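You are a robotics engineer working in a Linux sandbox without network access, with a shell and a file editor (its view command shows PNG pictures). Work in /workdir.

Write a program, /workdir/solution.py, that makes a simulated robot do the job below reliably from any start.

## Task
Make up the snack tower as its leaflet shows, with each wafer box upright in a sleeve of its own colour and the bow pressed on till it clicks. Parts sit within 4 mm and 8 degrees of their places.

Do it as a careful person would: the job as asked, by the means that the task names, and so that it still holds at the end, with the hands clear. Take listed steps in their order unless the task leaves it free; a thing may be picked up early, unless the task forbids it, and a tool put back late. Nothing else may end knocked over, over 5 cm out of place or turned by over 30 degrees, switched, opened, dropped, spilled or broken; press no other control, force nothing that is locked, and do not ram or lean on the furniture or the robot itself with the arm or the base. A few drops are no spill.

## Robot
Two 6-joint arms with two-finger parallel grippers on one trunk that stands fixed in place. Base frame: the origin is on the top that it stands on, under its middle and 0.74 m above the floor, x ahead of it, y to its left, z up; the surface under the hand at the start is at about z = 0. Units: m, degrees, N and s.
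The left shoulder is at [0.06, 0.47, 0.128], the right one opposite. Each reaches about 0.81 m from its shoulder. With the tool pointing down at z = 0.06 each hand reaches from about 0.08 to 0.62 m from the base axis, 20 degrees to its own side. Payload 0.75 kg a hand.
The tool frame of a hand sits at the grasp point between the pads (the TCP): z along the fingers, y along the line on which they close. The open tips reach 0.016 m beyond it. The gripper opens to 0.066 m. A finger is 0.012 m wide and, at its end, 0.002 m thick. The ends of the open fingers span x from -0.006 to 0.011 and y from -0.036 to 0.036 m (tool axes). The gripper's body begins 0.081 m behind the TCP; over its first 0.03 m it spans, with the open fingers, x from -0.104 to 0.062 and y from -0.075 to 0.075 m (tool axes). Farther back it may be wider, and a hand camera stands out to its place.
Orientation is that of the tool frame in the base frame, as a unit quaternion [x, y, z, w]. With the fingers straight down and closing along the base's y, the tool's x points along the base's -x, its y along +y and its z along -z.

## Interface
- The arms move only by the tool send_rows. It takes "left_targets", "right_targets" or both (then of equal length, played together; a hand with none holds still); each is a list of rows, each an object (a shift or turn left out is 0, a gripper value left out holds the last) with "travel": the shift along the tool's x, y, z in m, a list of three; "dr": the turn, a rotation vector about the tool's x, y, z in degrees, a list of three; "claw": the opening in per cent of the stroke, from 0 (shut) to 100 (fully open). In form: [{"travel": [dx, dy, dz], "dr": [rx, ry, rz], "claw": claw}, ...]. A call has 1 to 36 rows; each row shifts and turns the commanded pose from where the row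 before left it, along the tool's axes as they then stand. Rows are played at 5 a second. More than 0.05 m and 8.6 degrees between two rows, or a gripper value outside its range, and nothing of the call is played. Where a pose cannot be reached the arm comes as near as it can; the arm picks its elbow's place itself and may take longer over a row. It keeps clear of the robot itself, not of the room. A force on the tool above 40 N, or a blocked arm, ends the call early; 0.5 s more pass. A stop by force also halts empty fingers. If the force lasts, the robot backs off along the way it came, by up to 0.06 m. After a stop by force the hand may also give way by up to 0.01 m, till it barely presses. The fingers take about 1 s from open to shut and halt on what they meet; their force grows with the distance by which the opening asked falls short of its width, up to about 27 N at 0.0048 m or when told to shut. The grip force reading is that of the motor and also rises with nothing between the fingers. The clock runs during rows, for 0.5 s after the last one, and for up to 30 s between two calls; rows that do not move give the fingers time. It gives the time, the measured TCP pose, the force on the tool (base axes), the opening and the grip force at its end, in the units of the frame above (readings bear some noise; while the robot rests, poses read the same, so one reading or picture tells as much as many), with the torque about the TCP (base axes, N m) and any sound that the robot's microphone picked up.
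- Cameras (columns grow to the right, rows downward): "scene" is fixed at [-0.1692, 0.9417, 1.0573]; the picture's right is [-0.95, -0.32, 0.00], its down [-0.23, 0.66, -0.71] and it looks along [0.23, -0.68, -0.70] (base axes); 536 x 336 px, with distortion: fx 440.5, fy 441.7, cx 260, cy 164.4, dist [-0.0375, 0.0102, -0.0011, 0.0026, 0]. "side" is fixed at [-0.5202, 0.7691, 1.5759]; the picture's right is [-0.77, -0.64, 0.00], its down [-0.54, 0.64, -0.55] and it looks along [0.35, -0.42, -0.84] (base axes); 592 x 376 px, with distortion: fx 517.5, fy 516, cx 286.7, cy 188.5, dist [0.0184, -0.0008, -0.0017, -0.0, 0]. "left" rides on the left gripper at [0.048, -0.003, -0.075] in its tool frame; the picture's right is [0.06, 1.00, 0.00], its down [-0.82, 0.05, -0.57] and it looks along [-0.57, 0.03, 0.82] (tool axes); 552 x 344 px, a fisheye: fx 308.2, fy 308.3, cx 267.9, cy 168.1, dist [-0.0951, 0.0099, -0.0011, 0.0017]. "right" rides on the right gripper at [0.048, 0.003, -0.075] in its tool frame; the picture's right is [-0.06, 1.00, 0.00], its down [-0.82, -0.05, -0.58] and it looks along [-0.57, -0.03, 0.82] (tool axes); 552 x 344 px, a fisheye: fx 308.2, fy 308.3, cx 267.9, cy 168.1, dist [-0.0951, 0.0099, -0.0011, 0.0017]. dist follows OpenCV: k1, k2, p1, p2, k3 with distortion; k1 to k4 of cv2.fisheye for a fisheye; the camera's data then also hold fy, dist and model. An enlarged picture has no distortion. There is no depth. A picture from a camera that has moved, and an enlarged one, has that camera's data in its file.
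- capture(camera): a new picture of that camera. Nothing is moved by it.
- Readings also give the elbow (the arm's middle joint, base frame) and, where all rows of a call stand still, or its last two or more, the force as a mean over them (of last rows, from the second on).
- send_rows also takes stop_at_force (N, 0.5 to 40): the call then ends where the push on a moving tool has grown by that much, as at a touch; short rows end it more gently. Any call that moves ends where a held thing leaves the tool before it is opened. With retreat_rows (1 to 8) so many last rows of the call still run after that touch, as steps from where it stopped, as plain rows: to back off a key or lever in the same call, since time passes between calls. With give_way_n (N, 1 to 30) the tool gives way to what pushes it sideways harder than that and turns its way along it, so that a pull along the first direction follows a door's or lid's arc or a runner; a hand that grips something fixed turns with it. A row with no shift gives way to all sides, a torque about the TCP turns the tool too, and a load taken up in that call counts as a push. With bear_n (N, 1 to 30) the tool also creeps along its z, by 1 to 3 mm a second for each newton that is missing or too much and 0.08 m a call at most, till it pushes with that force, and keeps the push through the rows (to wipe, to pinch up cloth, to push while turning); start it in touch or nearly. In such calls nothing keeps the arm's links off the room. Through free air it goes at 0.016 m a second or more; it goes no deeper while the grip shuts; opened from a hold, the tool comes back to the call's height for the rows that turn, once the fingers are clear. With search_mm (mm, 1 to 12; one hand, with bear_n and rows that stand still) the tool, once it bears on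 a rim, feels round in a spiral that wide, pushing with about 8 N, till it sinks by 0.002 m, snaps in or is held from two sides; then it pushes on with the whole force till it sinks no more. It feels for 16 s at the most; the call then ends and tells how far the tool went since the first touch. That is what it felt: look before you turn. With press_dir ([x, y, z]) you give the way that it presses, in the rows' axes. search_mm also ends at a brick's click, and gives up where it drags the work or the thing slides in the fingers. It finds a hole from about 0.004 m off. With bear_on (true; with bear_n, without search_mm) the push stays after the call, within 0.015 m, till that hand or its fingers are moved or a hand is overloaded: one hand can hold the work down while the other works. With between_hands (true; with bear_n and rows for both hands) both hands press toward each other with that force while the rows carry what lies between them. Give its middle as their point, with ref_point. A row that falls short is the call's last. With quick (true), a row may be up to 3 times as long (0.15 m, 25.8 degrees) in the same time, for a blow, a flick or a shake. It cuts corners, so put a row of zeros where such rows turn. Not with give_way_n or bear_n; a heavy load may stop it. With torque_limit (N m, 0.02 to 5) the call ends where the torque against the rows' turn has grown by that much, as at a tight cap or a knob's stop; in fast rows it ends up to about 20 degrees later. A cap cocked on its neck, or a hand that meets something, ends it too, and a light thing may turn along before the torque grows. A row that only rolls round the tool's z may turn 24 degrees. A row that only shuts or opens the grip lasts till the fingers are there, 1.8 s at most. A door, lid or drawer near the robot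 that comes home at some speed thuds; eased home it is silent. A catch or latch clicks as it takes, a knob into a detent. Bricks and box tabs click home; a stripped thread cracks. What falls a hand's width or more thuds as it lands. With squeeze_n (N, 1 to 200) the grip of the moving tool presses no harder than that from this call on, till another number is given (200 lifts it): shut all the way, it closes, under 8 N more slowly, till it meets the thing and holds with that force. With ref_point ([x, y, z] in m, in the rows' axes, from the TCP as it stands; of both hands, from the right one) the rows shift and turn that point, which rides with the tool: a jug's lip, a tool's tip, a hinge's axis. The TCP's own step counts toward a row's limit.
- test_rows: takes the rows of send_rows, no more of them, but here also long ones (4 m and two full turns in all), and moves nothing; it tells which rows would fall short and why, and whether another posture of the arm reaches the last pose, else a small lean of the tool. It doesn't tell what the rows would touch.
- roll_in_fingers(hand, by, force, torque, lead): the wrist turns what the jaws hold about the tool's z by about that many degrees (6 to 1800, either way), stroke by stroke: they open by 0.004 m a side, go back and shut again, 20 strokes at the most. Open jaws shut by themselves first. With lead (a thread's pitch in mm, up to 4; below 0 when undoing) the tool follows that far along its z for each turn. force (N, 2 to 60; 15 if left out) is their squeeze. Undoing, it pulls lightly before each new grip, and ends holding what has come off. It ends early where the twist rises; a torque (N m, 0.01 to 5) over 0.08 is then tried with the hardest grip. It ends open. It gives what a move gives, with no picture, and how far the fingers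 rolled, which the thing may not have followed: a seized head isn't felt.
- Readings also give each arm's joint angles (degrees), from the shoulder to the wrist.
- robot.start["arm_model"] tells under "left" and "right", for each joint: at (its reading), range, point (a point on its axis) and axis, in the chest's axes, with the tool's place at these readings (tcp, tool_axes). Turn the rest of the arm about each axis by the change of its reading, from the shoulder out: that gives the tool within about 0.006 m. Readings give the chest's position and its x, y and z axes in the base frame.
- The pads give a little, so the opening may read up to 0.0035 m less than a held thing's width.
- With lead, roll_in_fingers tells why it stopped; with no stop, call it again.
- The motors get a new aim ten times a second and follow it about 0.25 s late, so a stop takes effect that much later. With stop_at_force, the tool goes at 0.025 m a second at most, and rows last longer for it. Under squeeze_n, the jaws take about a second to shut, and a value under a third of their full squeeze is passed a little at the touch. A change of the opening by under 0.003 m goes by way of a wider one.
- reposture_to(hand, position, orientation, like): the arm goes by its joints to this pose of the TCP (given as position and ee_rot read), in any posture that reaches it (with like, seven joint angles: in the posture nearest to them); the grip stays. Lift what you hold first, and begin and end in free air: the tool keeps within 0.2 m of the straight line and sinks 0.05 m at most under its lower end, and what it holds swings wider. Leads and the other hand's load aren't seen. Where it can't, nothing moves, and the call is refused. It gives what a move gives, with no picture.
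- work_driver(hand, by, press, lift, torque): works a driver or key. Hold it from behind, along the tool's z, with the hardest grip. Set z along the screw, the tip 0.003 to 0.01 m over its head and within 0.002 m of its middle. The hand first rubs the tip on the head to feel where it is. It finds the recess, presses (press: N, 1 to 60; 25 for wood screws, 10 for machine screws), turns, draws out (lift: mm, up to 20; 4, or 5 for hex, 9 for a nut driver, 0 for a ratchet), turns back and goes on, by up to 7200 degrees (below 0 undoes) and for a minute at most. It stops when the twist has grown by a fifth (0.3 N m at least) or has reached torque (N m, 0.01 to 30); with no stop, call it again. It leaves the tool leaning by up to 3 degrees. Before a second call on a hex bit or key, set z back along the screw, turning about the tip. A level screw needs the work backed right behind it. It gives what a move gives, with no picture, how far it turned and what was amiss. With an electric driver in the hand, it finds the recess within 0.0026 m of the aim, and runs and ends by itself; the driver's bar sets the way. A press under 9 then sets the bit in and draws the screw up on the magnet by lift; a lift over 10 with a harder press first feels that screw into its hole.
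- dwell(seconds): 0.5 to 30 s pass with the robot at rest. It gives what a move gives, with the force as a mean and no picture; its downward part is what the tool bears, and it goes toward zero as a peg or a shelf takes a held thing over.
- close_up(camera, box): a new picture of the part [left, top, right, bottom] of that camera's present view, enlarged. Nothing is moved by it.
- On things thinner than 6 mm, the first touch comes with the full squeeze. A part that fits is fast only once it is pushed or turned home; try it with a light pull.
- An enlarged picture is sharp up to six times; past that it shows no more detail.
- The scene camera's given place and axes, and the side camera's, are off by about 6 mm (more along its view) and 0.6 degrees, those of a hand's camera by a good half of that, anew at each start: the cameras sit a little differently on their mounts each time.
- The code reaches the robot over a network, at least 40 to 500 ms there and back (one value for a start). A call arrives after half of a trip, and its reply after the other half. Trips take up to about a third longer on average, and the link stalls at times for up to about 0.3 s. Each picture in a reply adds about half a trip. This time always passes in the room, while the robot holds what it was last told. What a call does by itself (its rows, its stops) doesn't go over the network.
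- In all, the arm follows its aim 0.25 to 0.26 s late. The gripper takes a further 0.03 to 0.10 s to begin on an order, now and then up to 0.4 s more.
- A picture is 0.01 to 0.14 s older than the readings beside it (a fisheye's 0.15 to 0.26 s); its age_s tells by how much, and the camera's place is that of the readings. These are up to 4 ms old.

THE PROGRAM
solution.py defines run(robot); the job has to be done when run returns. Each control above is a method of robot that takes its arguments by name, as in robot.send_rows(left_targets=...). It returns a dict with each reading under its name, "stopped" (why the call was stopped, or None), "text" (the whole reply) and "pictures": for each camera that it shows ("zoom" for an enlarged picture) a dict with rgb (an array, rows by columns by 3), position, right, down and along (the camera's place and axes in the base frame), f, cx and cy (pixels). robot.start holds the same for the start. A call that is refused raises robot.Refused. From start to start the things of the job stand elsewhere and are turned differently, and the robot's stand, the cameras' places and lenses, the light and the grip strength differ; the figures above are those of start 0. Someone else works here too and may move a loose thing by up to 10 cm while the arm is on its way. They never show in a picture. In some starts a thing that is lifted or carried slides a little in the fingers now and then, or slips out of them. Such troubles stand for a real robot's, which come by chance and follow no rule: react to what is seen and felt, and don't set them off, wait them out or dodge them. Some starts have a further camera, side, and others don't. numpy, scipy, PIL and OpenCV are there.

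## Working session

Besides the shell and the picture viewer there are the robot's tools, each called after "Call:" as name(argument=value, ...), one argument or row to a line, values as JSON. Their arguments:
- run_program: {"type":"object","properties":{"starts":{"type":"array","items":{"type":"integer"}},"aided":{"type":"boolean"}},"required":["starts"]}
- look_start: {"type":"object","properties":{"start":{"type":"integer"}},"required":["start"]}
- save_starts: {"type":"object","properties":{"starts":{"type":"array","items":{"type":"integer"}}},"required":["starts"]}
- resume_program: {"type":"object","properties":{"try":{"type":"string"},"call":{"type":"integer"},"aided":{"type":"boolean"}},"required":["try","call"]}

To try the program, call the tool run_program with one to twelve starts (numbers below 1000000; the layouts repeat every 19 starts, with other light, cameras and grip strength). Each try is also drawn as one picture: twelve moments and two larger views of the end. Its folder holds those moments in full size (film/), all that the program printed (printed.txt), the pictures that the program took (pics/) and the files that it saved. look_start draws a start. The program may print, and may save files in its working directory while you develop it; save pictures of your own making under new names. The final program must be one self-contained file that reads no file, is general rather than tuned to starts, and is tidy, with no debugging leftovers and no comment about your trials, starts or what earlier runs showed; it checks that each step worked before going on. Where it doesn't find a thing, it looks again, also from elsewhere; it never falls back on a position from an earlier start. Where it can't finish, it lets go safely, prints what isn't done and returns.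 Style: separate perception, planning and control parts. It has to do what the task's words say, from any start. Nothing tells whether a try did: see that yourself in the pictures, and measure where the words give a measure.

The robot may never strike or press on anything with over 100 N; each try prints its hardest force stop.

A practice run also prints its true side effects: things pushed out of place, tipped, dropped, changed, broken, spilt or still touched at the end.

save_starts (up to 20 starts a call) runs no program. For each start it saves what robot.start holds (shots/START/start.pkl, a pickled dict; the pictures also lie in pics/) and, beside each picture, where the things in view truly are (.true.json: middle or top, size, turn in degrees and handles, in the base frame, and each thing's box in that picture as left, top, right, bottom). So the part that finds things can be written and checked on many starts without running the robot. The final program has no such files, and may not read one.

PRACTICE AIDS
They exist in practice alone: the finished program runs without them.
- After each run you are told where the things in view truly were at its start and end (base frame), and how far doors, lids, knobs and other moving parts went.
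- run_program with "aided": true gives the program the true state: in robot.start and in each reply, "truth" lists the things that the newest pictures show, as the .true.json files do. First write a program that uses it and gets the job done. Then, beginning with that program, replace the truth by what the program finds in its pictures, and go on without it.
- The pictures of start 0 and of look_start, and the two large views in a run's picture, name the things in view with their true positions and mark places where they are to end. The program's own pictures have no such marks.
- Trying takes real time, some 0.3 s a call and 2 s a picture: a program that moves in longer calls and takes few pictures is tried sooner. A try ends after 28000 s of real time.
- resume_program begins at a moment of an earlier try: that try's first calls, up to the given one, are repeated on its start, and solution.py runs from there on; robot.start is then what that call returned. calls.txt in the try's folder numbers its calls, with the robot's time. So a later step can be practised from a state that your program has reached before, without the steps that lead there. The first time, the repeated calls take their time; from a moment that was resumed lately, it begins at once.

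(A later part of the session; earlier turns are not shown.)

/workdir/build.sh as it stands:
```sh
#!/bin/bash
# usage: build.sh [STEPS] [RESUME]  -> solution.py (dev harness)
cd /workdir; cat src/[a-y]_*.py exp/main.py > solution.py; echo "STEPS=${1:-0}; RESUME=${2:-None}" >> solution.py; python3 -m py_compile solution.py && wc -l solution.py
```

```bash
cd /workdir && cat src/j_job.py
```

```text
# ======================================================================
# Control: the steps of the job
# ======================================================================

# Poses from which the left camera first looks over its half of the table: x, y, z, yaw and tilt.
# The right camera mirrors them.
FIRST_LOOKS = [(0.22, 0.17, 0.28, -75, 5), (0.14, 0.14, 0.3, 150, 15), (0.38, 0.14, 0.3, 60, 15),
               (0.08, 0.2, 0.3, 30, 15), (0.08, 0.26, 0.3, 0, 30), (0.14, 0.38, 0.3, -90, 0),
               (0.44, 0.38, 0.3, -90, 15), (0.44, 0.38, 0.3, 150, 30)]
# Views of the tower base for calibration: elevation, azimuth off the shoulder's direction, and roll.
CALIBRATION = [(70, 0, 80), (62, -55, 0), (55, 0, 0), (62, 55, 0), (70, 0, -80), (76, 0, -150)]
SQUEEZE = {GREEN_BOX: 12, ORANGE_BOX: 12, TUBE: 18, TIER: 20, BOW: 22}
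# The successive tries at a seat: a sideways shift in mm, and whether the other camera looks on from the side.
TRIES = [(0, 0, False)] * 3 + [(0, 0, True), (1.2, 0, False), (-1.2, 0, False), (0, 1.2, False), (0, -1.2, False),
                               (0, 0, True), (0, 0, False)]
# How many troubles in a row end the job, and how much costlier a grip counts after one.
PATIENCE, DISTRUST = 5, 0.6
# Shut fingers that open less than this hold nothing.
EMPTY = 0.004
# A part that slides this far in the fingers as it is lifted is gripped anew.
LOOSE = 0.009
JUST_GRIPPED = np.r_[0.003, 0.0007, 0.003, np.radians([0.7, 1.5, 0.7])]
CARRIED = np.r_[0.002, 0.0002, 0.004, np.radians([0.2, 1, 0.2])]
KNOCKED = np.r_[0.002, 0.0002, 0.004, np.radians([0.2, 6, 0.2])]
# These parts hide their hosts from the camera of the hand that holds them.
HIDING = TIER, BOW


class Load:
    """A part in the fingers: its shape in the tool's axes as planned, and how it has shifted from there."""

    def __init__(self, move, tool):
        self.kind, self.origin, self.planned = move.thing.shape, move.start, move.grip
        self.shape = self.kind.moved(inverse(move.grip.tool))
        step = step_between(np.eye(4), inverse(tool) @ move.start @ move.grip.tool)
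        self.slip, self.set_downs = nudged(np.eye(4), step * [1, 0, 1, 0, 1, 0]), 0

    @property
    def swung(self):
        return norm(rot_log(self.slip[:3, :3])) > 8 * DEG

    @property
    def grip(self):
        return replace(self.planned, tool=self.planned.tool @ inverse(self.slip))

    @property
    def points(self):
        return apply(self.slip, np.concatenate([self.shape.corners, self.shape.points]))

    @property
    def foot(self):
        return apply(inverse(self.grip.tool), UP * self.kind.bottom)

    def tool_for(self, seat):
        return seat.pose @ self.grip.tool

    def thing(self, tool):
        return Thing(self.kind, tool @ inverse(self.grip.tool))


def holds(arm, grip):
    return -0.006 < arm.opening - grip.width < 0.004


class Job:
    def __init__(self, robot):
        self.world = World()
        sounds = set()
        self.arms = {side: Arm(robot, side, sounds) for side in SIDES}
        self.parked, self.look_due, self.checked = set(), True, False
        self.unsure, self.leads = self.world.unsure, np.empty((0, 3))

    # ---- Moving about

    def other(self, arm):
        return next(other for other in self.arms.values() if other is not arm)

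    def room(self, arm):
        other = self.other(arm)
        carried = other.load.thing(other.tool).solids if other.load else []
        return Room(solids_of(self.world.things) + self.unsure + other.solids + carried)

    def gets_to(self, arm, goal):
        """Takes the arm to a tool pose if there is a free way; a hand that is down among things first rises."""
        room, load = self.room(arm), arm.load.points if arm.load else None
        self.parked.discard(arm.side)
        if room.clearance(arm.side, arm.joints, arm.opening, load) < -0.002 and arm.tool[2, 3] < 0.24:
            arm.rise(0.04)
        path = route(arm.side, arm.joints, goal, room, arm.opening, load)
        if path:
            arm.follow(path)
        return bool(path)

    def go(self, arm, goal):
        if not self.gets_to(arm, goal):
            raise Trouble(f"the {arm.side} arm finds no free way")

    def park(self, arm):
        if arm.side not in self.parked:
            self.go(arm, resting_place(arm.side))
            self.parked.add(arm.side)

    def clear_hands(self):
        """Sets down what is still held, and brings both hands open to their resting places."""
        idle, busy = sorted(self.arms.values(), key=lambda arm: arm.load is not None)
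        with suppress(Trouble):
            self.park(idle)
        for arm in busy, idle:
            if arm.load and arm.shut() > EMPTY:
                self.set_aside(arm)
            arm.load = None
            self.park(arm)
            arm.synchronise()
            arm.set_fingers(STROKE)

    def shots_from(self, arm, poses):
        """A shot from each of the poses that the arm can get to."""
        shots = []
        for T in poses:
            q = joints_for(arm.side, T)
            if within_limits(q) and self.room(arm).clearance(arm.side, q, arm.opening) > 0.015 and self.gets_to(arm, T):
                shots.append(arm.shoot())
        return shots

    def views_of(self, arm, groups, distances, elevations, least=1):
        """Moves the arm's camera round some groups of points, and yields a view from each of up to four places."""
        arm.set_fingers(STROKE)
        eyes = []
        while len(eyes) < 4:
            poses = viewpoints(arm.eye, arm.joints, groups, self.room(arm), distances, elevations, eyes)
            if not any(self.gets_to(arm, T) for T in itertools.islice(poses, 0, 30, 3)):
                break
            eyes.append(apply(arm.tool, arm.eye.mount[:3, 3]))
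            yield arm.look()
        if len(eyes) < least:
            raise Trouble(f"the {arm.side} camera finds no place to look from")

    # ---- Looking over the table

    def look_over_table(self):
        """Finds the tower and the loose parts; where some are missing, it looks once more from other places."""
        self.clear_hands()
        self.unsure = self.world.unsure
        try:
            views = self.survey() if self.world.board else self.first_survey()
            self.world.take_stock(views)
            self.leads = self.world.leads(views)
            if any(map(self.world.missing, GRIPS)):
                views = views[::2] + self.survey()
                self.world.take_stock(views)
                self.leads = self.world.leads(views)
        finally:
            self.unsure = [] if self.world.board else self.world.unsure

    def first_survey(self):
        """Calibrates both arms on the tower base, and gives views of the whole table."""
        near, wide = {}, {}
        for side, arm in self.arms.items():
            mirror, wander = SIDES[side], RANDOM.normal(size=5) * [0.01, 0.01, 0, 4, 2]
            first, *rest = [pose([x, y * mirror, z], pointing_down(yaw * mirror * DEG, tilt * DEG))
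                            for x, y, z, yaw, tilt in FIRST_LOOKS + wander]
            self.go(arm, first)
            near[side] = [arm.shoot()]
            arm.eye.gains = white_balance([near[side][0].picture])
            target = search_base(arm.eye.view(near[side][0]))[:3, 3] + UP * 0.03
            facing = heading(target - shoulder(side))
            near[side] += self.shots_from(arm, [
                sighting_pose(arm.eye.mount, target, 0.29, elevation, facing + azimuth * mirror, roll * mirror)
                for elevation, azimuth, roll in np.radians(CALIBRATION)])
            wide[side] = self.shots_from(arm, rest)
            self.park(arm)
        base = calibrate({side: arm.eye for side, arm in self.arms.items()}, near)
        views = [arm.eye.view(shot) for side, arm in self.arms.items() for shot in near[side][::2] + wide[side]]
        self.world.base.pose = peg_turn(base, nearest_views(views, base[:3, 3] + UP * POST_TOP))
        return views

    def survey(self):
        """Views that cover the table anew, above all the tower and the places where parts are or may be."""
        table = grid(np.arange(-0.1, 0.61, 0.04), np.arange(-0.52, 0.53, 0.04), [0.02])
        marked = np.array([*self.leads, *(thing.middle for thing in self.world.tower + self.world.loose)])
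        points, need = np.concatenate([table, marked]), np.r_[np.ones(len(table)), np.full(len(marked), 12.0)]
        need[len(table):len(table) + len(self.leads)] = 60
        views = []
        for side, arm in self.arms.items():
            own = need * np.where(points[:, 1] * SIDES[side] > -0.1, 1, 0.1)
            views.append(arm.look())
            for _ in range(8):
                T, shown = outlook(arm.eye, arm.joints, points, own, self.room(arm))
                views += map(arm.eye.view, self.shots_from(arm, [] if T is None else [T]))
                own, need = own * (1 - 0.6 * shown), need * (1 - 0.4 * shown)
            self.park(arm)
        return views

    def inspect(self, thing):
        """Looks at a lying part from close by, for its exact pose and for which end is up."""
        arm = min(self.arms.values(), key=lambda arm: norm(thing.middle - shoulder(arm.side)))
        self.park(self.other(arm))
        points = apply(thing.pose, thing.shape.points)
        top, views, balance = points[points[:, 2] > thing.middle[2]] + UP * 0.012, [], 0.0
        for view in self.views_of(arm, [top], (0.17, 0.21, 0.25), (50, 65), least=2):
            views.append(view)
            if len(views) > 1:
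                seen = confirm(thing, views, self.world.things)
                if seen is None:
                    raise Trouble(f"the {thing.shape.name} does not show where it was")
                thing.pose = self.world.grounded(seen).pose
                balance = 1.0 if thing.shape is BOW else print_balance(seen, views)
                if abs(balance) > 0.25:
                    break
        thing.pose, thing.inspected = thing.pose @ pose(R=rot_x(np.pi * (balance < 0))), True

    # ---- Taking and putting down

    def reach_for(self, arm, move):
        """Checks from above that the thing is still there and brings the fingers to it; False asks for a new plan."""
        thing, grip = move.thing, move.grip
        self.park(self.other(arm))
        if arm.opening > grip.opening:
            arm.set_fingers(grip.opening)
        self.go(arm, raised(arm.side, move.start @ grip.tool, (move.start @ grip.tool)[2, 3] + 0.05))
        arm.synchronise()
        if arm.opening < grip.opening - 0.002:
            arm.set_fingers(grip.opening)
        seen = confirm(replace(thing, pose=move.start), [arm.look()], [t for t in self.world.things if t is not thing])
        if seen is None:
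            raise Trouble(f"the {thing.shape.name} does not show where it was")
        change = step_between(move.start, seen.pose)
        thing.pose, move.start = self.world.grounded(seen).pose, seen.pose
        if norm(change[:3]) > 0.01 or norm(change[3:]) > 15 * DEG:
            return False
        goal = seen.pose @ grip.tool
        arm.settle(shifted(goal, UP * 0.028), PAD, 0.002)
        if arm.lower(goal, 0.01) > 0.006:
            arm.rise(0.04)
            raise Hindrance(f"the fingers were held up above the {thing.shape.name}")
        arm.settle(goal, PAD, 0.0015, tries=2)
        return True

    def push(self, arm, move):
        shift = (move.goal - move.start)[:3, 3] * [1, 1, 0]
        arm.follow(straight(arm.side, arm.tool, shifted(arm.tool, shift + 0.01 * unit(shift)), 0.005), free=False)
        arm.rise(0.045)
        move.thing.pose, move.thing.inspected = move.goal, False

    def take(self, arm, move):
        thing, grip = move.thing, move.grip
        arm.shut(squeeze_n=SQUEEZE[thing.shape])
        if not holds(arm, grip):
            self.let_go(arm, grip)
            raise Trouble(f"the fingers did not close on the {thing.shape.name}")
        self.world.loose.remove(thing)
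        arm.load = Load(move, arm.tool)
        gripped = arm.load.slip
        arm.rise(0.03)
        self.gauge(arm, arm.look(), JUST_GRIPPED)
        if norm((arm.load.slip - gripped)[:3, 3]) > LOOSE:
            self.let_down(arm, thing.pose)
            raise Hindrance(f"the {thing.shape.name} slid in the fingers")

    def let_go(self, arm, grip):
        arm.load = None
        arm.set_fingers(max(grip.release, arm.opening + 0.008))
        arm.rise(0.045)

    def gauge(self, arm, view, spread=CARRIED):
        """Measures with the arm's own camera how the part sits in its fingers."""
        load, inward = arm.load, inverse(view.tool)
        if not holds(arm, load.grip):
            raise Trouble(f"the {load.kind.name} has slipped")
        around_it = [solid.moved(inward) for solid in solids_of(self.world.things)]
        fit = find_held(load.shape, load.slip, [view.moved(inward)], around_it, spread)
        if fit.quality > 0.3:
            load.slip = fit.pose
        elif fit.samples > 12 and open_match(load.thing(view.tool), [view], self.world.things) < 0:
            raise Trouble(f"the {load.kind.name} does not show in the fingers")

    def setting_pose(self, arm, place):
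        """The tool pose that sets the held part at a place; it makes up for a slip as far as there is room."""
        planned, room = place @ arm.load.planned.tool, self.room(arm)
        poses = (nudged(planned, share * step_between(planned, place @ arm.load.grip.tool)) for share in (1, 0.7, 0.4))
        return next((T for T in poses if room.admits(arm.side, T, arm.opening)), planned)

    def put_down(self, arm, place, careful=True):
        """Sets the held part on the ground at a pose."""
        load, ground = arm.load, apply(place, arm.load.kind.corners)[:, 2].min()

        def hovering(height):
            tool = self.setting_pose(arm, place)
            return shifted(tool, UP * (height + max(0, ground - apply(tool, load.points)[:, 2].min())))

        self.go(arm, hovering(0.025))
        if careful:
            self.gauge(arm, arm.look())
        arm.settle(hovering(0.012), tolerance=0.002)
        self.let_down(arm, place)

    def let_down(self, arm, place):
        """Lowers the held part till it stands on the ground, and lets go."""
        load = arm.load
        arm.lower(self.setting_pose(arm, place), 0.004, beyond=0.007)
        arm.relax()
        self.let_go(arm, load.grip)
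        self.world.loose.append(Thing(load.kind, place, inspected=True))

    def set_aside(self, arm):
        """Puts a part that could not be fitted back where it was; each further try is at another free spot."""
        load, world = arm.load, self.world
        places = places_to_set_down(arm.side, load.thing(arm.tool), load.grip, load.origin, world.things, world.ground)
        load.set_downs += 1
        self.put_down(arm, [load.origin, *itertools.islice(places, load.set_downs)][-1], careful=False)

    # ---- Fitting a part to the tower

    def sight(self, arm, seat, from_side=False, spread=CARRIED):
        """Measures the held part and its host: with the arm's own camera where that shows both."""
        view, held = arm.look(), arm.load.thing(arm.tool)
        seen = seat.shape not in HIDING and self.world.follow_host(seat.host, view, held.solids)
        self.gauge(arm, view, spread)
        if from_side or arm.load.swung or not seen:
            self.sight_from_side(arm, seat)

    def approach(self, arm, seat, spread):
        """Brings the held part just over its seat; on the way it is measured from where the pictures tell most."""
        load, world = arm.load, self.world
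        if seat.shape not in HIDING:
            poses = gauging_poses(arm.eye, load.tool_for(seat), world.tower_top + 0.015 + load.foot[2],
                                  load.shape, load.slip, seat.host, solids_of(world.things))
            if any(self.gets_to(arm, T) for T in poses):
                self.sight(arm, seat, spread=spread)
        self.go(arm, shifted(load.tool_for(seat), UP * seat.entry))

    def sight_from_side(self, arm, seat):
        """Measures the held part against its host with the other arm's camera, from two sides."""
        load, host, views, inward = arm.load, seat.host, [], inverse(arm.tool)
        held = load.thing(arm.tool)
        points = apply(held.pose, held.shape.corners)
        groups = [points[points[:, 2] < points[:, 2].min() + 0.026], apply(host.pose, host.shape.points[::2])]
        for view in self.views_of(self.other(arm), groups, (0.17, 0.21, 0.25, 0.29), (18, 28, 38)):
            seen = self.world.sight_host(host, view, held.solids + arm.solids)
            if seen is not None:
                views.append(view.moved(inward @ host.pose @ inverse(seen)))
            if len(views) == 2:
                break
        around_it = [solid.moved(inward) for solid in solids_of(self.world.tower)]
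        fit = find_held(load.shape, load.slip, views, around_it, doubt(0.003, 2))
        if fit.quality < 0.3:
            raise Trouble(f"the {host.shape.name} and the {load.kind.name} do not show from the side")
        if load.kind is BOW:
            fit = max(find_stem(load.planned.tool, fit.pose, load.slip, views, around_it), replace(fit, quality=0.35),
                      key=lambda fit: fit.quality)
        foot, turn = apply(fit.pose @ inverse(load.slip), load.foot), step_between(load.slip, fit.pose)
        load.slip = nudged(load.slip, turn * ([0, 0, 0, 1, 1, 1] if load.kind in HIDING else [0, 0, 0, 0, 1, 0]))
        miss = arm.tool[:3, :3] @ (foot - load.foot)
        slid = UP * (miss[2] - np.clip(miss[2], -0.003, 0.003))
        load.slip = shifted(load.slip, slid @ arm.tool[:3, :3])
        self.world.shift_tower(host, shifted(host.pose, slid - miss))

    def insert(self, arm, seat):
        """Lowers the held part into its seat; a part that is held up is lifted, measured again and tried anew."""
        load = arm.load
        self.approach(arm, seat, CARRIED)
        for x, y, from_side in TRIES:
            self.sight(arm, seat, from_side)
            goal, before = shifted(load.tool_for(seat), [x / 1000, y / 1000, 0]), arm.tool
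            if load.swung and not self.room(arm).admits(arm.side, goal, arm.opening):
                raise Trouble(f"the {seat.shape.name} has swung too far in the fingers")
            arm.settle(shifted(goal, UP * seat.entry), load.foot, 0.0025)
            if norm((apply(before, load.foot) - apply(goal, load.foot))[:2]) > 0.007:
                continue
            if self.goes_home(arm, seat, goal):
                return
            arm.rise(load.tool_for(seat)[2, 3] + seat.entry - arm.tool[2, 3])
            self.approach(arm, seat, KNOCKED)
        raise Trouble(f"the {seat.shape.name} does not go into its place")

    def goes_home(self, arm, seat, goal):
        """Lowers the held part, and tells whether it got home; the bow is pressed ever harder till it clicks."""
        opening, near = arm.opening, max(0.006, seat.depth - 0.014)
        left = arm.lower(goal, 0.003, beyond=0.002, tip=arm.load.foot, rim=seat.depth)
        if seat.shape is BOW:
            if not arm.clicked and left < 0.0075 and abs(arm.opening - opening) < SLIDING:
                arm.lower(goal, 0.003, beyond=0.008, force=PRESS)
                arm.relax()
            return arm.clicked
        if left < near:
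            self.gauge(arm, arm.look())
        return left < near and arm.tool[2, 3] - arm.load.tool_for(seat)[2, 3] < near

    def check_seated(self, arm, seat):
        view, world = arm.look(), self.world
        if seat.shape is not TIER:
            world.follow_host(seat.host, view, seat.shape.at(seat.pose))
        fit = fit_edges(shape_edges(seat.shape, solids_of(world.tower)), seat.pose, [view], doubt(0.003, 3))
        if fit.quality < 0.3 or not world.accept(seat, fit.pose):
            raise Trouble(f"the {seat.shape.name} does not sit in its place")

    def fit(self, arm, move, seat):
        seat.local = inverse(seat.host.pose) @ move.goal
        self.insert(arm, seat)
        seat.filled = seat.shape is BOW
        self.let_go(arm, move.grip)
        self.park(self.other(arm))
        if not seat.filled:
            self.check_seated(arm, seat)

    def carry_out(self, move, seat):
        arm = self.arms[move.side]
        if not self.reach_for(arm, move):
            return
        if not move.grip.width:
            self.push(arm, move)
            return
        self.take(arm, move)
        if seat:
            self.fit(arm, move, seat)
        else:
            self.put_down(arm, move.goal)

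    # ---- Deciding what to do next

    def next_move(self, seats):
        """The next move toward filling these seats, and the seat if that move ends in one."""
        world = self.world
        parts = [thing for thing in world.loose if any(seat.shape is thing.shape for seat in seats)]
        places = {shape: [seat.pose for seat in seats if seat.shape is shape] for shape in GRIPS}
        rises = seats[0].rises
        for least in (0.0, -0.003):
            move = cheapest(plan_fitting(part, places[part.shape], rises, world.things, least) for part in parts)
            if move:
                return move, min(seats, key=lambda seat: norm((seat.pose - move.goal)[:3, 3]))
            for part in parts:
                if part.lying and not part.inspected:
                    self.inspect(part)
            move = cheapest(plan_readying(part, places[part.shape], rises, world.things, world.ground, least)
                            for part in parts)
            if move:
                return move, None
        raise Trouble(f"no way is found to bring a {seats[0].shape.name} to its place")

    def check_tower(self):
        """Looks at the finished tower from both sides."""
        points, views = np.concatenate([apply(thing.pose, thing.shape.corners[::4]) for thing in self.world.tower]), []
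        for arm in self.arms.values():
            views += itertools.islice(self.views_of(arm, [points], (0.3, 0.35), (35, 50)), 2)
            self.park(arm)
        self.world.review_tower(views)

    def step(self):
        """Does the next thing: a look over the table if that is due, else a move, else the last check."""
        if self.look_due:
            self.look_over_table()
            self.look_due = False
        elif self.world.open_seats:
            move, seat = self.next_move(self.world.open_seats)
            try:
                self.carry_out(move, seat)
            except Trouble:
                move.grip.cost += DISTRUST
                raise
        else:
            self.clear_hands()
            self.checked = True
            self.check_tower()
            if self.world.open_seats:
                raise Trouble(f"a {self.world.open_seats[0].shape.name} has left its place")

    def work(self):
        """Works through the leaflet's steps, and looks over the table anew when one goes wrong."""
        troubles, hindrances, steps, most = 0, 0, 0, 0
        while troubles < PATIENCE and steps < 6 * PATIENCE and (self.world.open_seats or not self.checked):
            try:
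                self.step()
            except SETBACKS as trouble:
                print(f"Trying again: {trouble}.")
                hindrances = hindrances + 1 if isinstance(trouble, Hindrance) else 0
                self.look_due = hindrances % 3 == 0
                troubles += self.look_due
            steps += 1
            if len(self.world.placed) > most:
                troubles, hindrances, steps, most = 0, 0, 0, len(self.world.placed)

    def leave(self):
        """Ends with empty hands; one that finds no way lets its part down where it is, and rises."""
        with suppress(*SETBACKS):
            self.clear_hands()
            return
        for arm in self.arms.values():
            with suppress(*SETBACKS):
                if arm.load:
                    arm.lower(shifted(arm.tool, -UP * apply(arm.tool, arm.load.points)[:, 2].min()), 0.004)
                    self.let_go(arm, arm.load.grip)
                arm.rise(max(0.0, 0.3 - arm.tool[2, 3]))


def run(robot):
    job = Job(robot)
    job.work()
    job.leave()
    left_over = [seat.shape.name for seat in job.world.seats if not seat.filled]
    print("Not in place: " + ", ".join(left_over) + "." if left_over else "The tower is made up.")
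```

```bash
cd /workdir && rm -rf src_031 && cp -r src src_031 && ./build.sh 0 && cat exp/main.py && python3 lint.py
```

```text
2464 solution.py

import sys, pickle, time, traceback, io, os, builtins
MM=np.r_[[1e3]*3,[1/DEG]*3]
SHAPES={s.name:s for s in(BASE,PEG,TIER,BOW,TUBE,GREEN_BOX,ORANGE_BOX,BOARD,LEAFLET)}
class Recorder:
    def __init__(self, robot):
        self.robot=robot; self.start=robot.start; self.Refused=robot.Refused; self.calls=[]; self.f=open('log.txt','w',buffering=1); self.truth=robot.start.get('truth'); self.n0=0; self.store=open('calls.pkl','wb'); pickle.dump(self.start,self.store); self.t=0
    def note(self,*a): builtins.print('#%d t%.0f c%.0f'%(self.n0,self.t,time.process_time()),*a,file=self.f)
    def __getattr__(self,name):
        def call(**k):
            try: r=getattr(self.robot,name)(**k)
            except self.robot.Refused as e: self.note('REFUSED',name,e); raise
            self.n0+=1; pickle.dump((self.n0,name,k,r),self.store); self.store.flush(); self.t=r.get('time_s',self.t); self.last=r
            if r.get('truth'): self.truth=r['truth']
            if r.get('stopped'): self.note('STOP',name,r['stopped'])
            for line in r.get('text','').split('\n'):
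                if line.startswith('heard'): self.note('SOUND',line[:200])
            return r
        return call
def dump_state(job,name):
    class P(pickle.Pickler):
        def persistent_id(s,o):
            if isinstance(o,Shape) and SHAPES.get(o.name) is o: return ('shape',o.name)
            if isinstance(o,Recorder): return ('robot',)
            if isinstance(o,View): return ('view',{k:(v if k not in('lab','shares','evidence','glare') else None) for k,v in vars(o).items() if k!='picture'},{k:v for k,v in o.picture.items() if k!='rgb'})
            if isinstance(o,type) and globals().get(o.__name__) is o and o.__name__ in('Job','World','Thing','Seat','Arm','HandEye','Load'): return ('class',o.__name__)
    P(open(name,'wb')).dump(job)
def load_state(name,R):
    class U(pickle.Unpickler):
        def persistent_load(s,p):
            if p[0]=='view': v=View.__new__(View); vars(v).update(p[1]); v.picture=p[2]; return v
            return SHAPES[p[1]] if p[0]=='shape' else R if p[0]=='robot' else globals()[p[1]]
    job=U(open(name,'rb')).load()
    for a in job.arms.values(): vars(a).setdefault('sounds',set()); vars(a).setdefault('upthrust',0.)
    return job
def f1(v): return '['+' '.join('%.1f'%x for x in v)+']'
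def instrument(R):
    G=globals(); G['print']=lambda *a:R.note('PRINT',*a,'' if sys.exc_info()[0] in(None,Trouble,Hindrance) else traceback.format_exc())
    def wrap(owner,name,after,before=None):
        f=owner[name] if owner is G else getattr(owner,name)
        def g(*a,**k):
            if before: before(*a,**k)
            r=f(*a,**k)
            msg=after(r,*a,**k) if after else None
            if msg: R.note(name,msg)
            return r
        owner.__setitem__(name,g) if owner is G else setattr(owner,name,g)
    def nearest(p):
        if not R.truth: return ''
        t=min(R.truth,key=lambda t:norm(t['centre']-p)); return 'TRUE %s %s y%s t%s'%(t['name'],f1(np.array(t['centre'])*1e3),t.get('yaw'),t.get('tilt'))
    desc=lambda t:'%s%s%s'%(t.shape.name[:2],f1(t.middle*1e3),'L' if t.lying else '')
    wrap(World,'take_stock',lambda r,w,v:'base %s %.1f; '%(f1(w.base.pose[:3,3]*1e3),heading(w.base.pose[:,0])/DEG)+' '.join(map(desc,w.loose))+' missing %s filled %s'%([w.missing(s) for s in GRIPS],''.join('01'[int(s.filled)] for s in w.seats)))
    om=G['open_match']; oms=[]
    def om2(*a): oms.append(om(*a)); return oms[-1]
    G['open_match']=om2
    wrap(World,'review_tower',lambda r,w,v:'%s %s'%(q(),' '.join('%.2f'%x for x in oms)),lambda *a:oms.clear())
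    wrap(G,'calibrate',lambda r,h,s:[f1(x.offsets/DEG) for x in h.values()])
    wrap(G,'find_held',lambda r,s,slip,v,*a,**k:'q%.2f n%d %s from %s'%(r.quality,r.samples,f1(step_between(np.eye(4),r.pose)*MM),f1(step_between(np.eye(4),slip)*MM)))
    wrap(G,'print_balance',lambda r,*a:'%.2f'%r)
    fe=G['fit_edges']; last=[None]
    def fe2(*a,**k): last[0]=fe(*a,**k); return last[0]
    G['fit_edges']=fe2; q=lambda:'q%.2f n%d'%(last[0].quality,last[0].samples)
    rf=G['refit']; fits=[]
    def rf2(*a,**k): fits.append(rf(*a,**k)); return fits[-1]
    G['refit']=rf2
    def conf(r,t,v,*a,**k):
        f=max(fits,key=lambda f:f.quality)
        return None if len(v)>4 and (r is not None or t.middle[2]>.06) else '%s %s q%.2f n%d %s'%(desc(t),r is not None,f.quality,f.samples,f1(step_between(t.pose,f.pose)*MM))
    wrap(G,'confirm',conf,lambda *a,**k:fits.clear())
    wrap(World,'sight_host',lambda r,w,h,*a:'%s %s'%(q(),f1(step_between(levelled(h.pose),last[0].pose)*MM)+' FAILED'*(r is None)))
    wrap(Arm,'settle',lambda r,a,goal,tip=(0,0,0),*x,**k:norm((apply(a.tool,tip)-apply(goal,tip))[:2])>.0021 and f1((apply(a.tool,tip)-apply(goal,tip))*1e3))
    tr=[]
    wrap(Arm,'aim_at',lambda r,a,*x:tr.append(a.tool))
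    def low(r,a,goal,*x,tip=(0,0,0),rim=None,**k):
        P=np.array([apply(T,tip)-apply(goal,tip) for T in tr])*1e3; s='left %.1f n%d F%s op%.1f '%(r*1e3,len(P)-1,f1(R.last[a.side+'_ft_force']),a.opening*1e3)
        if rim is None: return s+'end '+f1(P[-1,:2])
        return s+'rim%.0f '%(rim*1e3)+' '.join('%.0f:%.1f'%(p[2]-rim*1e3,norm(p[:2])) for p in P)
    wrap(Arm,'lower',low,lambda a,*x,**k:tr.__setitem__(slice(None),[a.tool]))
    wrap(G,'find_stem',lambda r,g,slip,*a:'q%.2f n%d %s'%(r.quality,r.samples,f1(step_between(slip,r.pose)*MM)))
    wrap(Arm,'set_fingers',lambda r,a,o,**k:o==0 and '%.1f -> %.1f F%.1f'%(o*1e3,a.opening*1e3,R.last[a.side+'_grasp_force']))
    wrap(Job,'check_seated',lambda r,j,a,s:'%s miss %s %s'%(q(),f1(step_between(s.pose,last[0].pose)[:3]*1e3),nearest(Thing(s.shape,s.pose).middle)))
    wrap(Job,'next_move',lambda r,j,s:'==== %s %s w%.0f lean%.0f cost%.1f -> %s %s'%(r[0].side,desc(r[0].thing),r[0].grip.width*1e3,np.arctan2(r[0].grip.tool[2,0],-r[0].grip.tool[2,2])/DEG,r[0].cost,f1(r[0].goal[:3,3]*1e3),'seat' if r[1] else 'ground'),lambda j,s:dump_state(j,'state_%d.pkl'%R.n0))
def run(robot):
    R=Recorder(robot); instrument(R)
    try:
        if RESUME:
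            job=load_state('/workdir/runs/%s/state_%d.pkl'%RESUME,R); R.n0=RESUME[1]
        else:
            job=Job(R)
        if STEPS: job.world.steps=[job.world.steps[i] for i in STEPS]
        job.look_due=not RESUME; job.checked=False
        for T in (job.world.base.pose,job.world.tier.pose): u,_,vt=np.linalg.svd(T[:3,:3]); T[:3,:3]=u@vt
        job.work(); job.leave(); R.note('END',''.join('01'[int(s.filled)] for s in job.world.seats),'rss',__import__('resource').getrusage(0).ru_maxrss//1024)
    except Exception: R.note(traceback.format_exc())
unused def run
```

Call:
run_program(
  starts=[133,134,136,142,143,144,145,146,149,150],
)

```text
start 133: the program ran to its end; ended at 1209 s after 638 calls; force stops 0; side effects: none; picture: runs/031_start133/film.png
truly, at the start (base frame, m): tower base middle [0.224, 0.015, 0.073], turned -90.0 degrees; wafer box middle [0.229, 0.36, 0.048], turned 92.0 degrees; wafer box middle [0.48, 0.32, 0.008], turned -73.0 degrees; wafer box middle [0.309, 0.289, 0.057], turned -45.0 degrees; wafer box middle [0.396, 0.141, 0.057], turned -71.0 degrees; wafer box middle [0.02, 0.206, 0.022], turned 179.0 degrees; wafer box middle [0.055, 0.273, 0.048], turned -165.0 degrees; upper tier middle [0.342, -0.262, 0.046], turned 90.0 degrees; sweet tube middle [0.104, -0.329, 0.038], turned 106.0 degrees; sweet tube middle [0.005, -0.2, 0.038], turned 41.0 degrees; sweet tube middle [0.175, -0.359, 0.038], turned 157.0 degrees; sweet tube middle [0.082, -0.2, 0.038], turned -149.0 degrees; ribbon bow middle [0.376, 0.02, 0.033], turned -171.0 degrees; tower kit board middle [0.259, 0.015, 0.011], turned -90.0 degrees; tower leaflet middle [0.529, 0.015, 0.133], turned -90.0 degrees; yellow duster middle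 [0.315, 0.485, 0.014]
truly, at the end (base frame, m): tower base middle [0.224, 0.013, 0.073], turned -90.0 degrees; wafer box middle [0.16, 0.013, 0.065], turned 90.0 degrees; wafer box middle [0.193, 0.069, 0.065], turned 30.0 degrees; wafer box middle [0.256, 0.069, 0.065], turned -30.0 degrees; wafer box middle [0.192, -0.043, 0.065], turned 150.0 degrees; wafer box middle [0.257, -0.043, 0.065], turned -150.0 degrees; wafer box middle [0.288, 0.013, 0.065], turned -90.0 degrees; upper tier middle [0.224, 0.013, 0.156], turned 177.0 degrees; sweet tube middle [0.192, 0.048, 0.162], turned -70.0 degrees; sweet tube middle [0.19, -0.018, 0.162], turned -25.0 degrees; sweet tube middle [0.259, 0.045, 0.162], turned -78.0 degrees; sweet tube middle [0.256, -0.022, 0.162], turned 69.0 degrees; ribbon bow middle [0.224, 0.013, 0.205], turned -119.0 degrees; yellow duster middle [0.315, 0.485, 0.014]; red dishcloth middle [0.348, -0.464, 0.019]

start 134: the program ran to its end; ended at 2688 s after 1142 calls; force stops 0; side effects: none; picture: runs/031_start134/film.png
truly, at the start (base frame, m): tower base middle [0.274, -0.035, 0.073], turned -90.0 degrees; wafer box middle [0.087, 0.205, 0.022], turned 7.0 degrees; wafer box middle [0.075, 0.255, 0.008], turned -89.0 degrees; wafer box middle [0.538, 0.293, 0.008], turned -83.0 degrees; wafer box middle [0.421, -0.019, 0.057], turned -100.0 degrees; wafer box middle [0.422, 0.356, 0.01], turned 165.0 degrees; wafer box middle [0.071, 0.105, 0.008], turned 107.0 degrees; upper tier middle [0.392, -0.343, 0.046], turned 92.0 degrees; sweet tube middle [0.278, 0.104, 0.047], turned -162.0 degrees; sweet tube middle [0.069, -0.165, 0.038], turned -60.0 degrees; sweet tube middle [0.425, -0.069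, 0.047], turned -120.0 degrees; sweet tube middle [0.114, -0.317, 0.038], turned 38.0 degrees; ribbon bow middle [0.373, 0.15, 0.033], turned -154.0 degrees; tower kit board middle [0.309, -0.035, 0.011], turned -90.0 degrees; tower leaflet middle [0.579, -0.004, 0.133], turned -90.0 degrees; yellow duster middle [0.364, 0.435, 0.013]
truly, at the end (base frame, m): tower base middle [0.274, -0.035, 0.073], turned -91.0 degrees; wafer box middle [0.211, -0.036, 0.065], turned 90.0 degrees; wafer box middle [0.242, -0.091, 0.065], turned -31.0 degrees; wafer box middle [0.305, -0.092, 0.065], turned -151.0 degrees; wafer box middle [0.243, 0.021, 0.065], turned -151.0 degrees; wafer box middle [0.307, 0.02, 0.065], turned 150.0 degrees; wafer box middle [0.338, -0.037, 0.065], turned 90.0 degrees; upper tier middle [0.274, -0.035, 0.156], turned -91.0 degrees; sweet tube middle [0.241, -0.001, 0.162], turned -148.0 degrees; sweet tube middle [0.307, -0.069, 0.162], turned -162.0 degrees; sweet tube middle [0.24, -0.068, 0.162], turned -120.0 degrees; sweet tube middle [0.307, -0.002, 0.162], turned -112.0 degrees; ribbon bow middle [0.274, -0.035, 0.205], turned -37.0 degrees; yellow duster middle [0.364, 0.436, 0.013]; red dishcloth middle [0.398, -0.514, 0.019]

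start 136: the program ran to its end; ended at 2104 s after 1121 calls; force stops 0; side effects: none; picture: runs/031_start136/film.png
truly, at the start (base frame, m): tower base middle [0.274, -0.035, 0.073], turned -90.0 degrees; wafer box middle [0.411, 0.047, 0.057], turned -174.0 degrees; wafer box middle [0.122, 0.21, 0.013], turned 151.0 degrees; wafer box middle [0.048, 0.243, 0.008], turned -47.0 degrees; wafer box middle [0.179, 0.145, 0.057], turned 29.0 degrees; wafer box middle [0.515, 0.239, 0.048], turned 57.0 degrees; wafer box middle [0.393, 0.102, 0.057], turned 53.0 degrees; upper tier middle [0.364, -0.26, 0.046], turned -90.0 degrees; sweet tube middle [0.228, 0.098, 0.047], turned 103.0 degrees; sweet tube middle [0.191, -0.408, 0.011], turned -1.0 degrees; sweet tube middle [0.438, -0.128, 0.047], turned -127.0 degrees; sweet tube middle [0.115, -0.144, 0.038], turned -126.0 degrees; ribbon bow middle [0.422, -0.052, 0.033], turned -2.0 degrees; tower kit board middle [0.309, -0.035, 0.011], turned -90.0 degrees; tower leaflet middle [0.579, -0.029, 0.133], turned -92.0 degrees; yellow duster middle [0.365, 0.435, 0.014]
truly, at the end (base frame, m): tower base middle [0.27, -0.051, 0.073], turned -88.0 degrees; wafer box middle [0.206, -0.054, 0.065], turned 92.0 degrees; wafer box middle [0.24, -0.108, 0.065], turned -28.0 degrees; wafer box middle [0.304, -0.105, 0.065], turned 32.0 degrees; wafer box middle [0.334, -0.05, 0.065], turned -88.0 degrees; wafer box middle [0.3, 0.005, 0.065], turned 152.0 degrees; wafer box middle [0.236, 0.003, 0.065], turned 32.0 degrees; upper tier middle [0.269, -0.052, 0.156], turned 91.0 degrees; sweet tube middle [0.236, -0.085, 0.162], turned 75.0 degrees; sweet tube middle [0.302, -0.018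, 0.162], turned -74.0 degrees; sweet tube middle [0.236, -0.019, 0.162], turned 47.0 degrees; sweet tube middle [0.303, -0.085, 0.162], turned 96.0 degrees; ribbon bow middle [0.269, -0.052, 0.205], turned -30.0 degrees; yellow duster middle [0.365, 0.435, 0.014]; red dishcloth middle [0.398, -0.514, 0.019]

start 142: the program ran to its end; ended at 1449 s after 703 calls; force stops 0; side effects: none; picture: runs/031_start142/film.png
truly, at the start (base frame, m): tower base middle [0.214, 0.043, 0.073], turned 83.0 degrees; wafer box middle [0.38, 0.068, 0.057], turned -110.0 degrees; wafer box middle [0.247, 0.193, 0.057], turned 74.0 degrees; wafer box middle [0.403, 0.003, 0.057], turned -47.0 degrees; wafer box middle [0.09, 0.314, 0.008], turned 75.0 degrees; wafer box middle [0.164, 0.212, 0.057], turned -83.0 degrees; wafer box middle [0.369, 0.246, 0.057], turned 41.0 degrees; upper tier middle [0.35, -0.284, 0.046], turned 104.0 degrees; sweet tube middle [0.305, -0.137, 0.047], turned 139.0 degrees; sweet tube middle [0.098, -0.264, 0.038], turned -11.0 degrees; sweet tube middle [0.065, -0.145, 0.038], turned -140.0 degrees; sweet tube middle [0.11, -0.189, 0.011], turned 91.0 degrees; ribbon bow middle [0.454, 0.278, 0.033], turned -90.0 degrees; tower kit board middle [0.309, 0.015, 0.011], turned -90.0 degrees; yellow duster middle [0.364, 0.485, 0.014]; tower leaflet middle [0.576, 0.031, 0.133], turned -90.0 degrees
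truly, at the end (base frame, m): tower base middle [0.215, 0.044, 0.073], turned 83.0 degrees; wafer box middle [0.176, -0.007, 0.065], turned 143.0 degrees; wafer box middle [0.152, 0.053, 0.065], turned 82.0 degrees; wafer box middle [0.19, 0.103, 0.065], turned 23.0 degrees; wafer box middle [0.239, -0.015, 0.065], turned -157.0 degrees; wafer box middle [0.278, 0.036, 0.065], turned -98.0 degrees; wafer box middle [0.253, 0.095, 0.065], turned 143.0 degrees; upper tier middle [0.214, 0.044, 0.156], turned 171.0 degrees; sweet tube middle [0.242, 0.006, 0.162], turned -143.0 degrees; sweet tube middle [0.187, 0.082, 0.162], turned -99.0 degrees; sweet tube middle [0.176, 0.017, 0.162], turned 169.0 degrees; sweet tube middle [0.252, 0.071, 0.162], turned 20.0 degrees; ribbon bow middle [0.214, 0.044, 0.205], turned 51.0 degrees; yellow duster middle [0.364, 0.485, 0.014]; red dishcloth middle [0.398, -0.464, 0.019]; orange t-shirt middle [0.07, -0.746, 0.026]

start 143: the program ran to its end; ended at 1506 s after 740 calls; force stops 0; side effects: none; picture: runs/031_start143/film.png
truly, at the start (base frame, m): tower base middle [0.259, 0.046, 0.073], turned 165.0 degrees; wafer box middle [0.166, 0.203, 0.057], turned 42.0 degrees; wafer box middle [0.308, 0.41, 0.014], turned -17.0 degrees; wafer box middle [0.456, 0.266, 0.057], turned 124.0 degrees; wafer box middle [0.196, 0.393, 0.008], turned 5.0 degrees; wafer box middle [0.358, 0.301, 0.057], turned -113.0 degrees; wafer box middle [0.267, 0.219, 0.057], turned -82.0 degrees; upper tier middle [0.364, -0.21, 0.046], turned -90.0 degrees; sweet tube middle [0.182, -0.364, 0.011], turned -19.0 degrees; sweet tube middle [0.259, -0.237, 0.047], turned 94.0 degrees; sweet tube middle [0.215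, -0.33, 0.038], turned -61.0 degrees; sweet tube middle [0.366, -0.324, 0.038], turned -27.0 degrees; ribbon bow middle [0.433, -0.081, 0.033], turned -152.0 degrees; tower kit board middle [0.309, 0.015, 0.011], turned -90.0 degrees; tower leaflet middle [0.573, -0.015, 0.133], turned -90.0 degrees; yellow duster middle [0.364, 0.486, 0.013]
truly, at the end (base frame, m): tower base middle [0.259, 0.045, 0.073], turned 165.0 degrees; wafer box middle [0.198, 0.028, 0.065], turned -75.0 degrees; wafer box middle [0.243, -0.017, 0.065], turned -15.0 degrees; wafer box middle [0.277, 0.106, 0.065], turned -15.0 degrees; wafer box middle [0.215, 0.09, 0.065], turned 45.0 degrees; wafer box middle [0.304, -0.001, 0.065], turned 45.0 degrees; wafer box middle [0.32, 0.062, 0.065], turned 105.0 degrees; upper tier middle [0.26, 0.044, 0.156], turned 75.0 degrees; sweet tube middle [0.236, 0.085, 0.162], turned -4.0 degrees; sweet tube middle [0.219, 0.021, 0.162], turned 70.0 degrees; sweet tube middle [0.301, 0.068, 0.162], turned -112.0 degrees; sweet tube middle [0.283, 0.004, 0.162], turned 59.0 degrees; ribbon bow middle [0.26, 0.044, 0.205], turned -128.0 degrees; yellow duster middle [0.364, 0.486, 0.013]; red dishcloth middle [0.398, -0.464, 0.019]; orange t-shirt middle [0.07, -0.746, 0.026]

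start 144: the program ran to its end; ended at 1356 s after 725 calls; force stops 0; side effects: none; picture: runs/031_start144/film.png
truly, at the start (base frame, m): tower base middle [0.218, -0.018, 0.073], turned -117.0 degrees; wafer box middle [0.37, 0.271, 0.057], turned -114.0 degrees; wafer box middle [0.178, 0.358, 0.02], turned -10.0 degrees; wafer box middle [0.09, 0.171, 0.048], turned -21.0 degrees; wafer box middle [0.194, 0.423, 0.008], turned 165.0 degrees; wafer box middle [0.427, 0.058, 0.057], turned -124.0 degrees; wafer box middle [0.501, 0.278, 0.048], turned 71.0 degrees; upper tier middle [0.364, -0.26, 0.046], turned -90.0 degrees; sweet tube middle [0.151, -0.368, 0.038], turned 90.0 degrees; sweet tube middle [0.307, -0.378, 0.038], turned 107.0 degrees; sweet tube middle [0.08, -0.268, 0.038], turned 33.0 degrees; sweet tube middle [0.223, -0.373, 0.038], turned -70.0 degrees; ribbon bow middle [0.285, 0.21, 0.033], turned 123.0 degrees; tower kit board middle [0.309, -0.035, 0.011], turned -90.0 degrees; tower leaflet middle [0.581, -0.045, 0.133], turned -89.0 degrees; yellow duster middle [0.365, 0.435, 0.014]
truly, at the end (base frame, m): tower base middle [0.218, -0.019, 0.073], turned -117.0 degrees; wafer box middle [0.271, 0.016, 0.065], turned -57.0 degrees; wafer box middle [0.275, -0.049, 0.065], turned -117.0 degrees; wafer box middle [0.161, 0.01, 0.065], turned -117.0 degrees; wafer box middle [0.215, 0.045, 0.065], turned 3.0 degrees; wafer box middle [0.222, -0.083, 0.065], turned -177.0 degrees; wafer box middle [0.164, -0.054, 0.065], turned -57.0 degrees; upper tier middle [0.218, -0.018, 0.156], turned 63.0 degrees; sweet tube middle [0.204, 0.027, 0.162], turned -26.0 degrees; sweet tube middle [0.173, -0.032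, 0.162], turned -137.0 degrees; sweet tube middle [0.263, -0.004, 0.162], turned -38.0 degrees; sweet tube middle [0.232, -0.063, 0.162], turned -132.0 degrees; ribbon bow middle [0.218, -0.018, 0.205], turned -10.0 degrees; yellow duster middle [0.365, 0.435, 0.013]; red dishcloth middle [0.398, -0.514, 0.019]

start 145: the program ran to its end; ended at 994 s after 595 calls; force stops 0; side effects: none; picture: runs/031_start145/film.png
truly, at the start (base frame, m): tower base middle [0.192, -0.011, 0.073], turned 19.0 degrees; wafer box middle [0.357, 0.052, 0.057], turned 128.0 degrees; wafer box middle [0.338, 0.269, 0.057], turned 73.0 degrees; wafer box middle [0.451, 0.26, 0.057], turned 80.0 degrees; wafer box middle [0.104, 0.294, 0.048], turned -64.0 degrees; wafer box middle [0.416, -0.009, 0.057], turned -44.0 degrees; wafer box middle [0.24, 0.19, 0.057], turned -13.0 degrees; upper tier middle [0.364, -0.26, 0.046], turned -90.0 degrees; sweet tube middle [0.21, -0.42, 0.038], turned 4.0 degrees; sweet tube middle [0.436, -0.135, 0.047], turned -41.0 degrees; sweet tube middle [0.114, -0.176, 0.038], turned -26.0 degrees; sweet tube middle [0.197, -0.313, 0.047], turned -18.0 degrees; ribbon bow middle [0.17, 0.353, 0.024], turned 79.0 degrees; tower kit board middle [0.309, -0.035, 0.011], turned -90.0 degrees; yellow duster middle [0.365, 0.435, 0.014]; tower leaflet middle [0.581, -0.097, 0.133], turned -89.0 degrees
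truly, at the end (base frame, m): tower base middle [0.192, -0.011, 0.073], turned 19.0 degrees; wafer box middle [0.129, 0.001, 0.065], turned 80.0 degrees; wafer box middle [0.151, -0.061, 0.065], turned -41.0 degrees; wafer box middle [0.234, 0.037, 0.065], turned 139.0 degrees; wafer box middle [0.171, 0.048, 0.065], turned -161.0 degrees; wafer box middle [0.213, -0.071, 0.065], turned 19.0 degrees; wafer box middle [0.256, -0.023, 0.065], turned 79.0 degrees; upper tier middle [0.192, -0.012, 0.156], turned -161.0 degrees; sweet tube middle [0.212, 0.03, 0.162], turned 170.0 degrees; sweet tube middle [0.234, -0.033, 0.162], turned 29.0 degrees; sweet tube middle [0.15, 0.008, 0.162], turned 12.0 degrees; sweet tube middle [0.172, -0.054, 0.162], turned -1.0 degrees; ribbon bow middle [0.192, -0.012, 0.205], turned -173.0 degrees; yellow duster middle [0.365, 0.435, 0.014]; red dishcloth middle [0.398, -0.514, 0.019]

start 146: the program ran to its end; ended at 1929 s after 961 calls; force stops 0; side effects: none; picture: runs/031_start146/film.png
truly, at the start (base frame, m): tower base middle [0.272, 0.006, 0.073], turned -121.0 degrees; wafer box middle [0.141, 0.369, 0.048], turned 9.0 degrees; wafer box middle [0.027, 0.179, 0.048], turned 25.0 degrees; wafer box middle [0.217, 0.175, 0.057], turned -14.0 degrees; wafer box middle [-0.055, 0.126, 0.048], turned -97.0 degrees; wafer box middle [0.206, 0.335, 0.048], turned 103.0 degrees; wafer box middle [0.373, 0.368, 0.01], turned 163.0 degrees; upper tier middle [0.337, -0.224, 0.046], turned 93.0 degrees; sweet tube middle [0.239, -0.425, 0.038], turned -63.0 degrees; sweet tube middle [0.17, -0.373, 0.038], turned -64.0 degrees; sweet tube middle [0.116, -0.259, 0.047], turned -70.0 degrees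; sweet tube middle [0.032, -0.306, 0.038], turned 13.0 degrees; ribbon bow middle [0.512, 0.224, 0.024], turned 90.0 degrees; red dishcloth middle [0.348, -0.514, 0.019]; yellow duster middle [0.315, 0.435, 0.013]; tower leaflet middle [0.529, -0.035, 0.133], turned -90.0 degrees
truly, at the end (base frame, m): tower base middle [0.272, 0.006, 0.073], turned -120.0 degrees; wafer box middle [0.141, 0.369, 0.048], turned 9.0 degrees; wafer box middle [0.217, -0.027, 0.065], turned -60.0 degrees; wafer box middle [0.328, 0.038, 0.065], turned 119.0 degrees; wafer box middle [0.273, 0.07, 0.065], turned 179.0 degrees; wafer box middle [0.217, 0.037, 0.065], turned -120.0 degrees; wafer box middle [0.327, -0.026, 0.065], turned 60.0 degrees; upper tier middle [0.337, -0.224, 0.046], turned 93.0 degrees; sweet tube middle [0.239, -0.425, 0.038], turned -63.0 degrees; sweet tube middle [0.17, -0.373, 0.038], turned -64.0 degrees; sweet tube middle [0.116, -0.259, 0.047], turned -70.0 degrees; sweet tube middle [0.032, -0.306, 0.038], turned 13.0 degrees; ribbon bow middle [0.512, 0.224, 0.024], turned 90.0 degrees; yellow duster middle [0.315, 0.435, 0.013]; red dishcloth middle [0.348, -0.514, 0.019]

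start 149: the program ran to its end; ended at 1048 s after 611 calls; force stops 0; side effects: none; picture: runs/031_start149/film.png
truly, at the start (base frame, m): tower base middle [0.209, 0.006, 0.073], turned -176.0 degrees; wafer box middle [0.388, 0.055, 0.057], turned -83.0 degrees; wafer box middle [0.089, 0.203, 0.008], turned 102.0 degrees; wafer box middle [0.304, -0.129, 0.057], turned -178.0 degrees; wafer box middle [0.4, -0.047, 0.057], turned -106.0 degrees; wafer box middle [0.19, 0.278, 0.057], turned -161.0 degrees; wafer box middle [0.447, 0.281, 0.057], turned -14.0 degrees; upper tier middle [0.364, -0.26, 0.046], turned -90.0 degrees; sweet tube middle [0.086, -0.354, 0.038], turned 0.0 degrees; sweet tube middle [0.114, -0.238, 0.011], turned 89.0 degrees; sweet tube middle [0.239, -0.39, 0.038], turned 0.0 degrees; sweet tube middle [0.254, -0.445, 0.038], turned -10.0 degrees; ribbon bow middle [0.165, -0.14, 0.033], turned 178.0 degrees; tower kit board middle [0.309, -0.035, 0.011], turned -90.0 degrees; tower leaflet middle [0.576, -0.074, 0.133], turned -91.0 degrees; red dishcloth middle [0.398, -0.514, 0.019]
truly, at the end (base frame, m): tower base middle [0.209, 0.005, 0.073], turned -176.0 degrees; wafer box middle [0.204, 0.069, 0.065], turned 4.0 degrees; wafer box middle [0.214, -0.059, 0.065], turned -176.0 degrees; wafer box middle [0.156, -0.03, 0.065], turned -56.0 degrees; wafer box middle [0.151, 0.033, 0.065], turned -116.0 degrees; wafer box middle [0.266, -0.023, 0.065], turned -116.0 degrees; wafer box middle [0.262, 0.041, 0.065], turned -57.0 degrees; upper tier middle [0.208, 0.005, 0.156], turned 96.0 degrees; sweet tube middle [0.172, 0.034, 0.162], turned -113.0 degrees; sweet tube middle [0.238, 0.041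, 0.162], turned -154.0 degrees; sweet tube middle [0.179, -0.032, 0.162], turned 25.0 degrees; sweet tube middle [0.245, -0.024, 0.162], turned -141.0 degrees; ribbon bow middle [0.208, 0.005, 0.205], turned -145.0 degrees; yellow duster middle [0.365, 0.435, 0.014]; red dishcloth middle [0.398, -0.514, 0.019]

start 150: the program ran to its end; ended at 1399 s after 845 calls; force stops 0; side effects: none; picture: runs/031_start150/film.png
truly, at the start (base frame, m): tower base middle [0.274, -0.035, 0.073], turned -90.0 degrees; wafer box middle [0.431, 0.019, 0.057], turned 78.0 degrees; wafer box middle [0.082, 0.114, 0.022], turned 1.0 degrees; wafer box middle [0.118, 0.358, 0.048], turned 32.0 degrees; wafer box middle [0.359, 0.186, 0.057], turned -73.0 degrees; wafer box middle [0.094, 0.307, 0.008], turned -148.0 degrees; wafer box middle [0.436, 0.167, 0.057], turned 114.0 degrees; upper tier middle [0.364, -0.26, 0.046], turned -90.0 degrees; sweet tube middle [0.221, -0.26, 0.047], turned -13.0 degrees; sweet tube middle [0.105, -0.173, 0.011], turned 90.0 degrees; sweet tube middle [0.178, -0.35, 0.047], turned 81.0 degrees; sweet tube middle [0.325, -0.367, 0.038], turned 175.0 degrees; ribbon bow middle [0.421, -0.074, 0.033], turned -48.0 degrees; red dishcloth middle [0.398, -0.514, 0.019]; tower kit board middle [0.309, -0.035, 0.011], turned -90.0 degrees; yellow duster middle [0.365, 0.435, 0.014]
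truly, at the end (base frame, m): tower base middle [0.274, -0.036, 0.073], turned -90.0 degrees; wafer box middle [0.211, -0.037, 0.065], turned 90.0 degrees; wafer box middle [0.242, -0.093, 0.065], turned -30.0 degrees; wafer box middle [0.306, 0.02, 0.065], turned 150.0 degrees; wafer box middle [0.339, -0.037, 0.065], turned 90.0 degrees; wafer box middle [0.306, -0.092, 0.065], turned 30.0 degrees; wafer box middle [0.242, 0.019, 0.065], turned -151.0 degrees; upper tier middle [0.274, -0.037, 0.156], turned 90.0 degrees; sweet tube middle [0.241, -0.07, 0.162], turned -25.0 degrees; sweet tube middle [0.306, -0.004, 0.162], turned 150.0 degrees; sweet tube middle [0.241, -0.004, 0.162], turned 38.0 degrees; sweet tube middle [0.307, -0.07, 0.162], turned -161.0 degrees; ribbon bow middle [0.274, -0.037, 0.205], turned 93.0 degrees; yellow duster middle [0.365, 0.435, 0.014]; red dishcloth middle [0.398, -0.514, 0.019]
```

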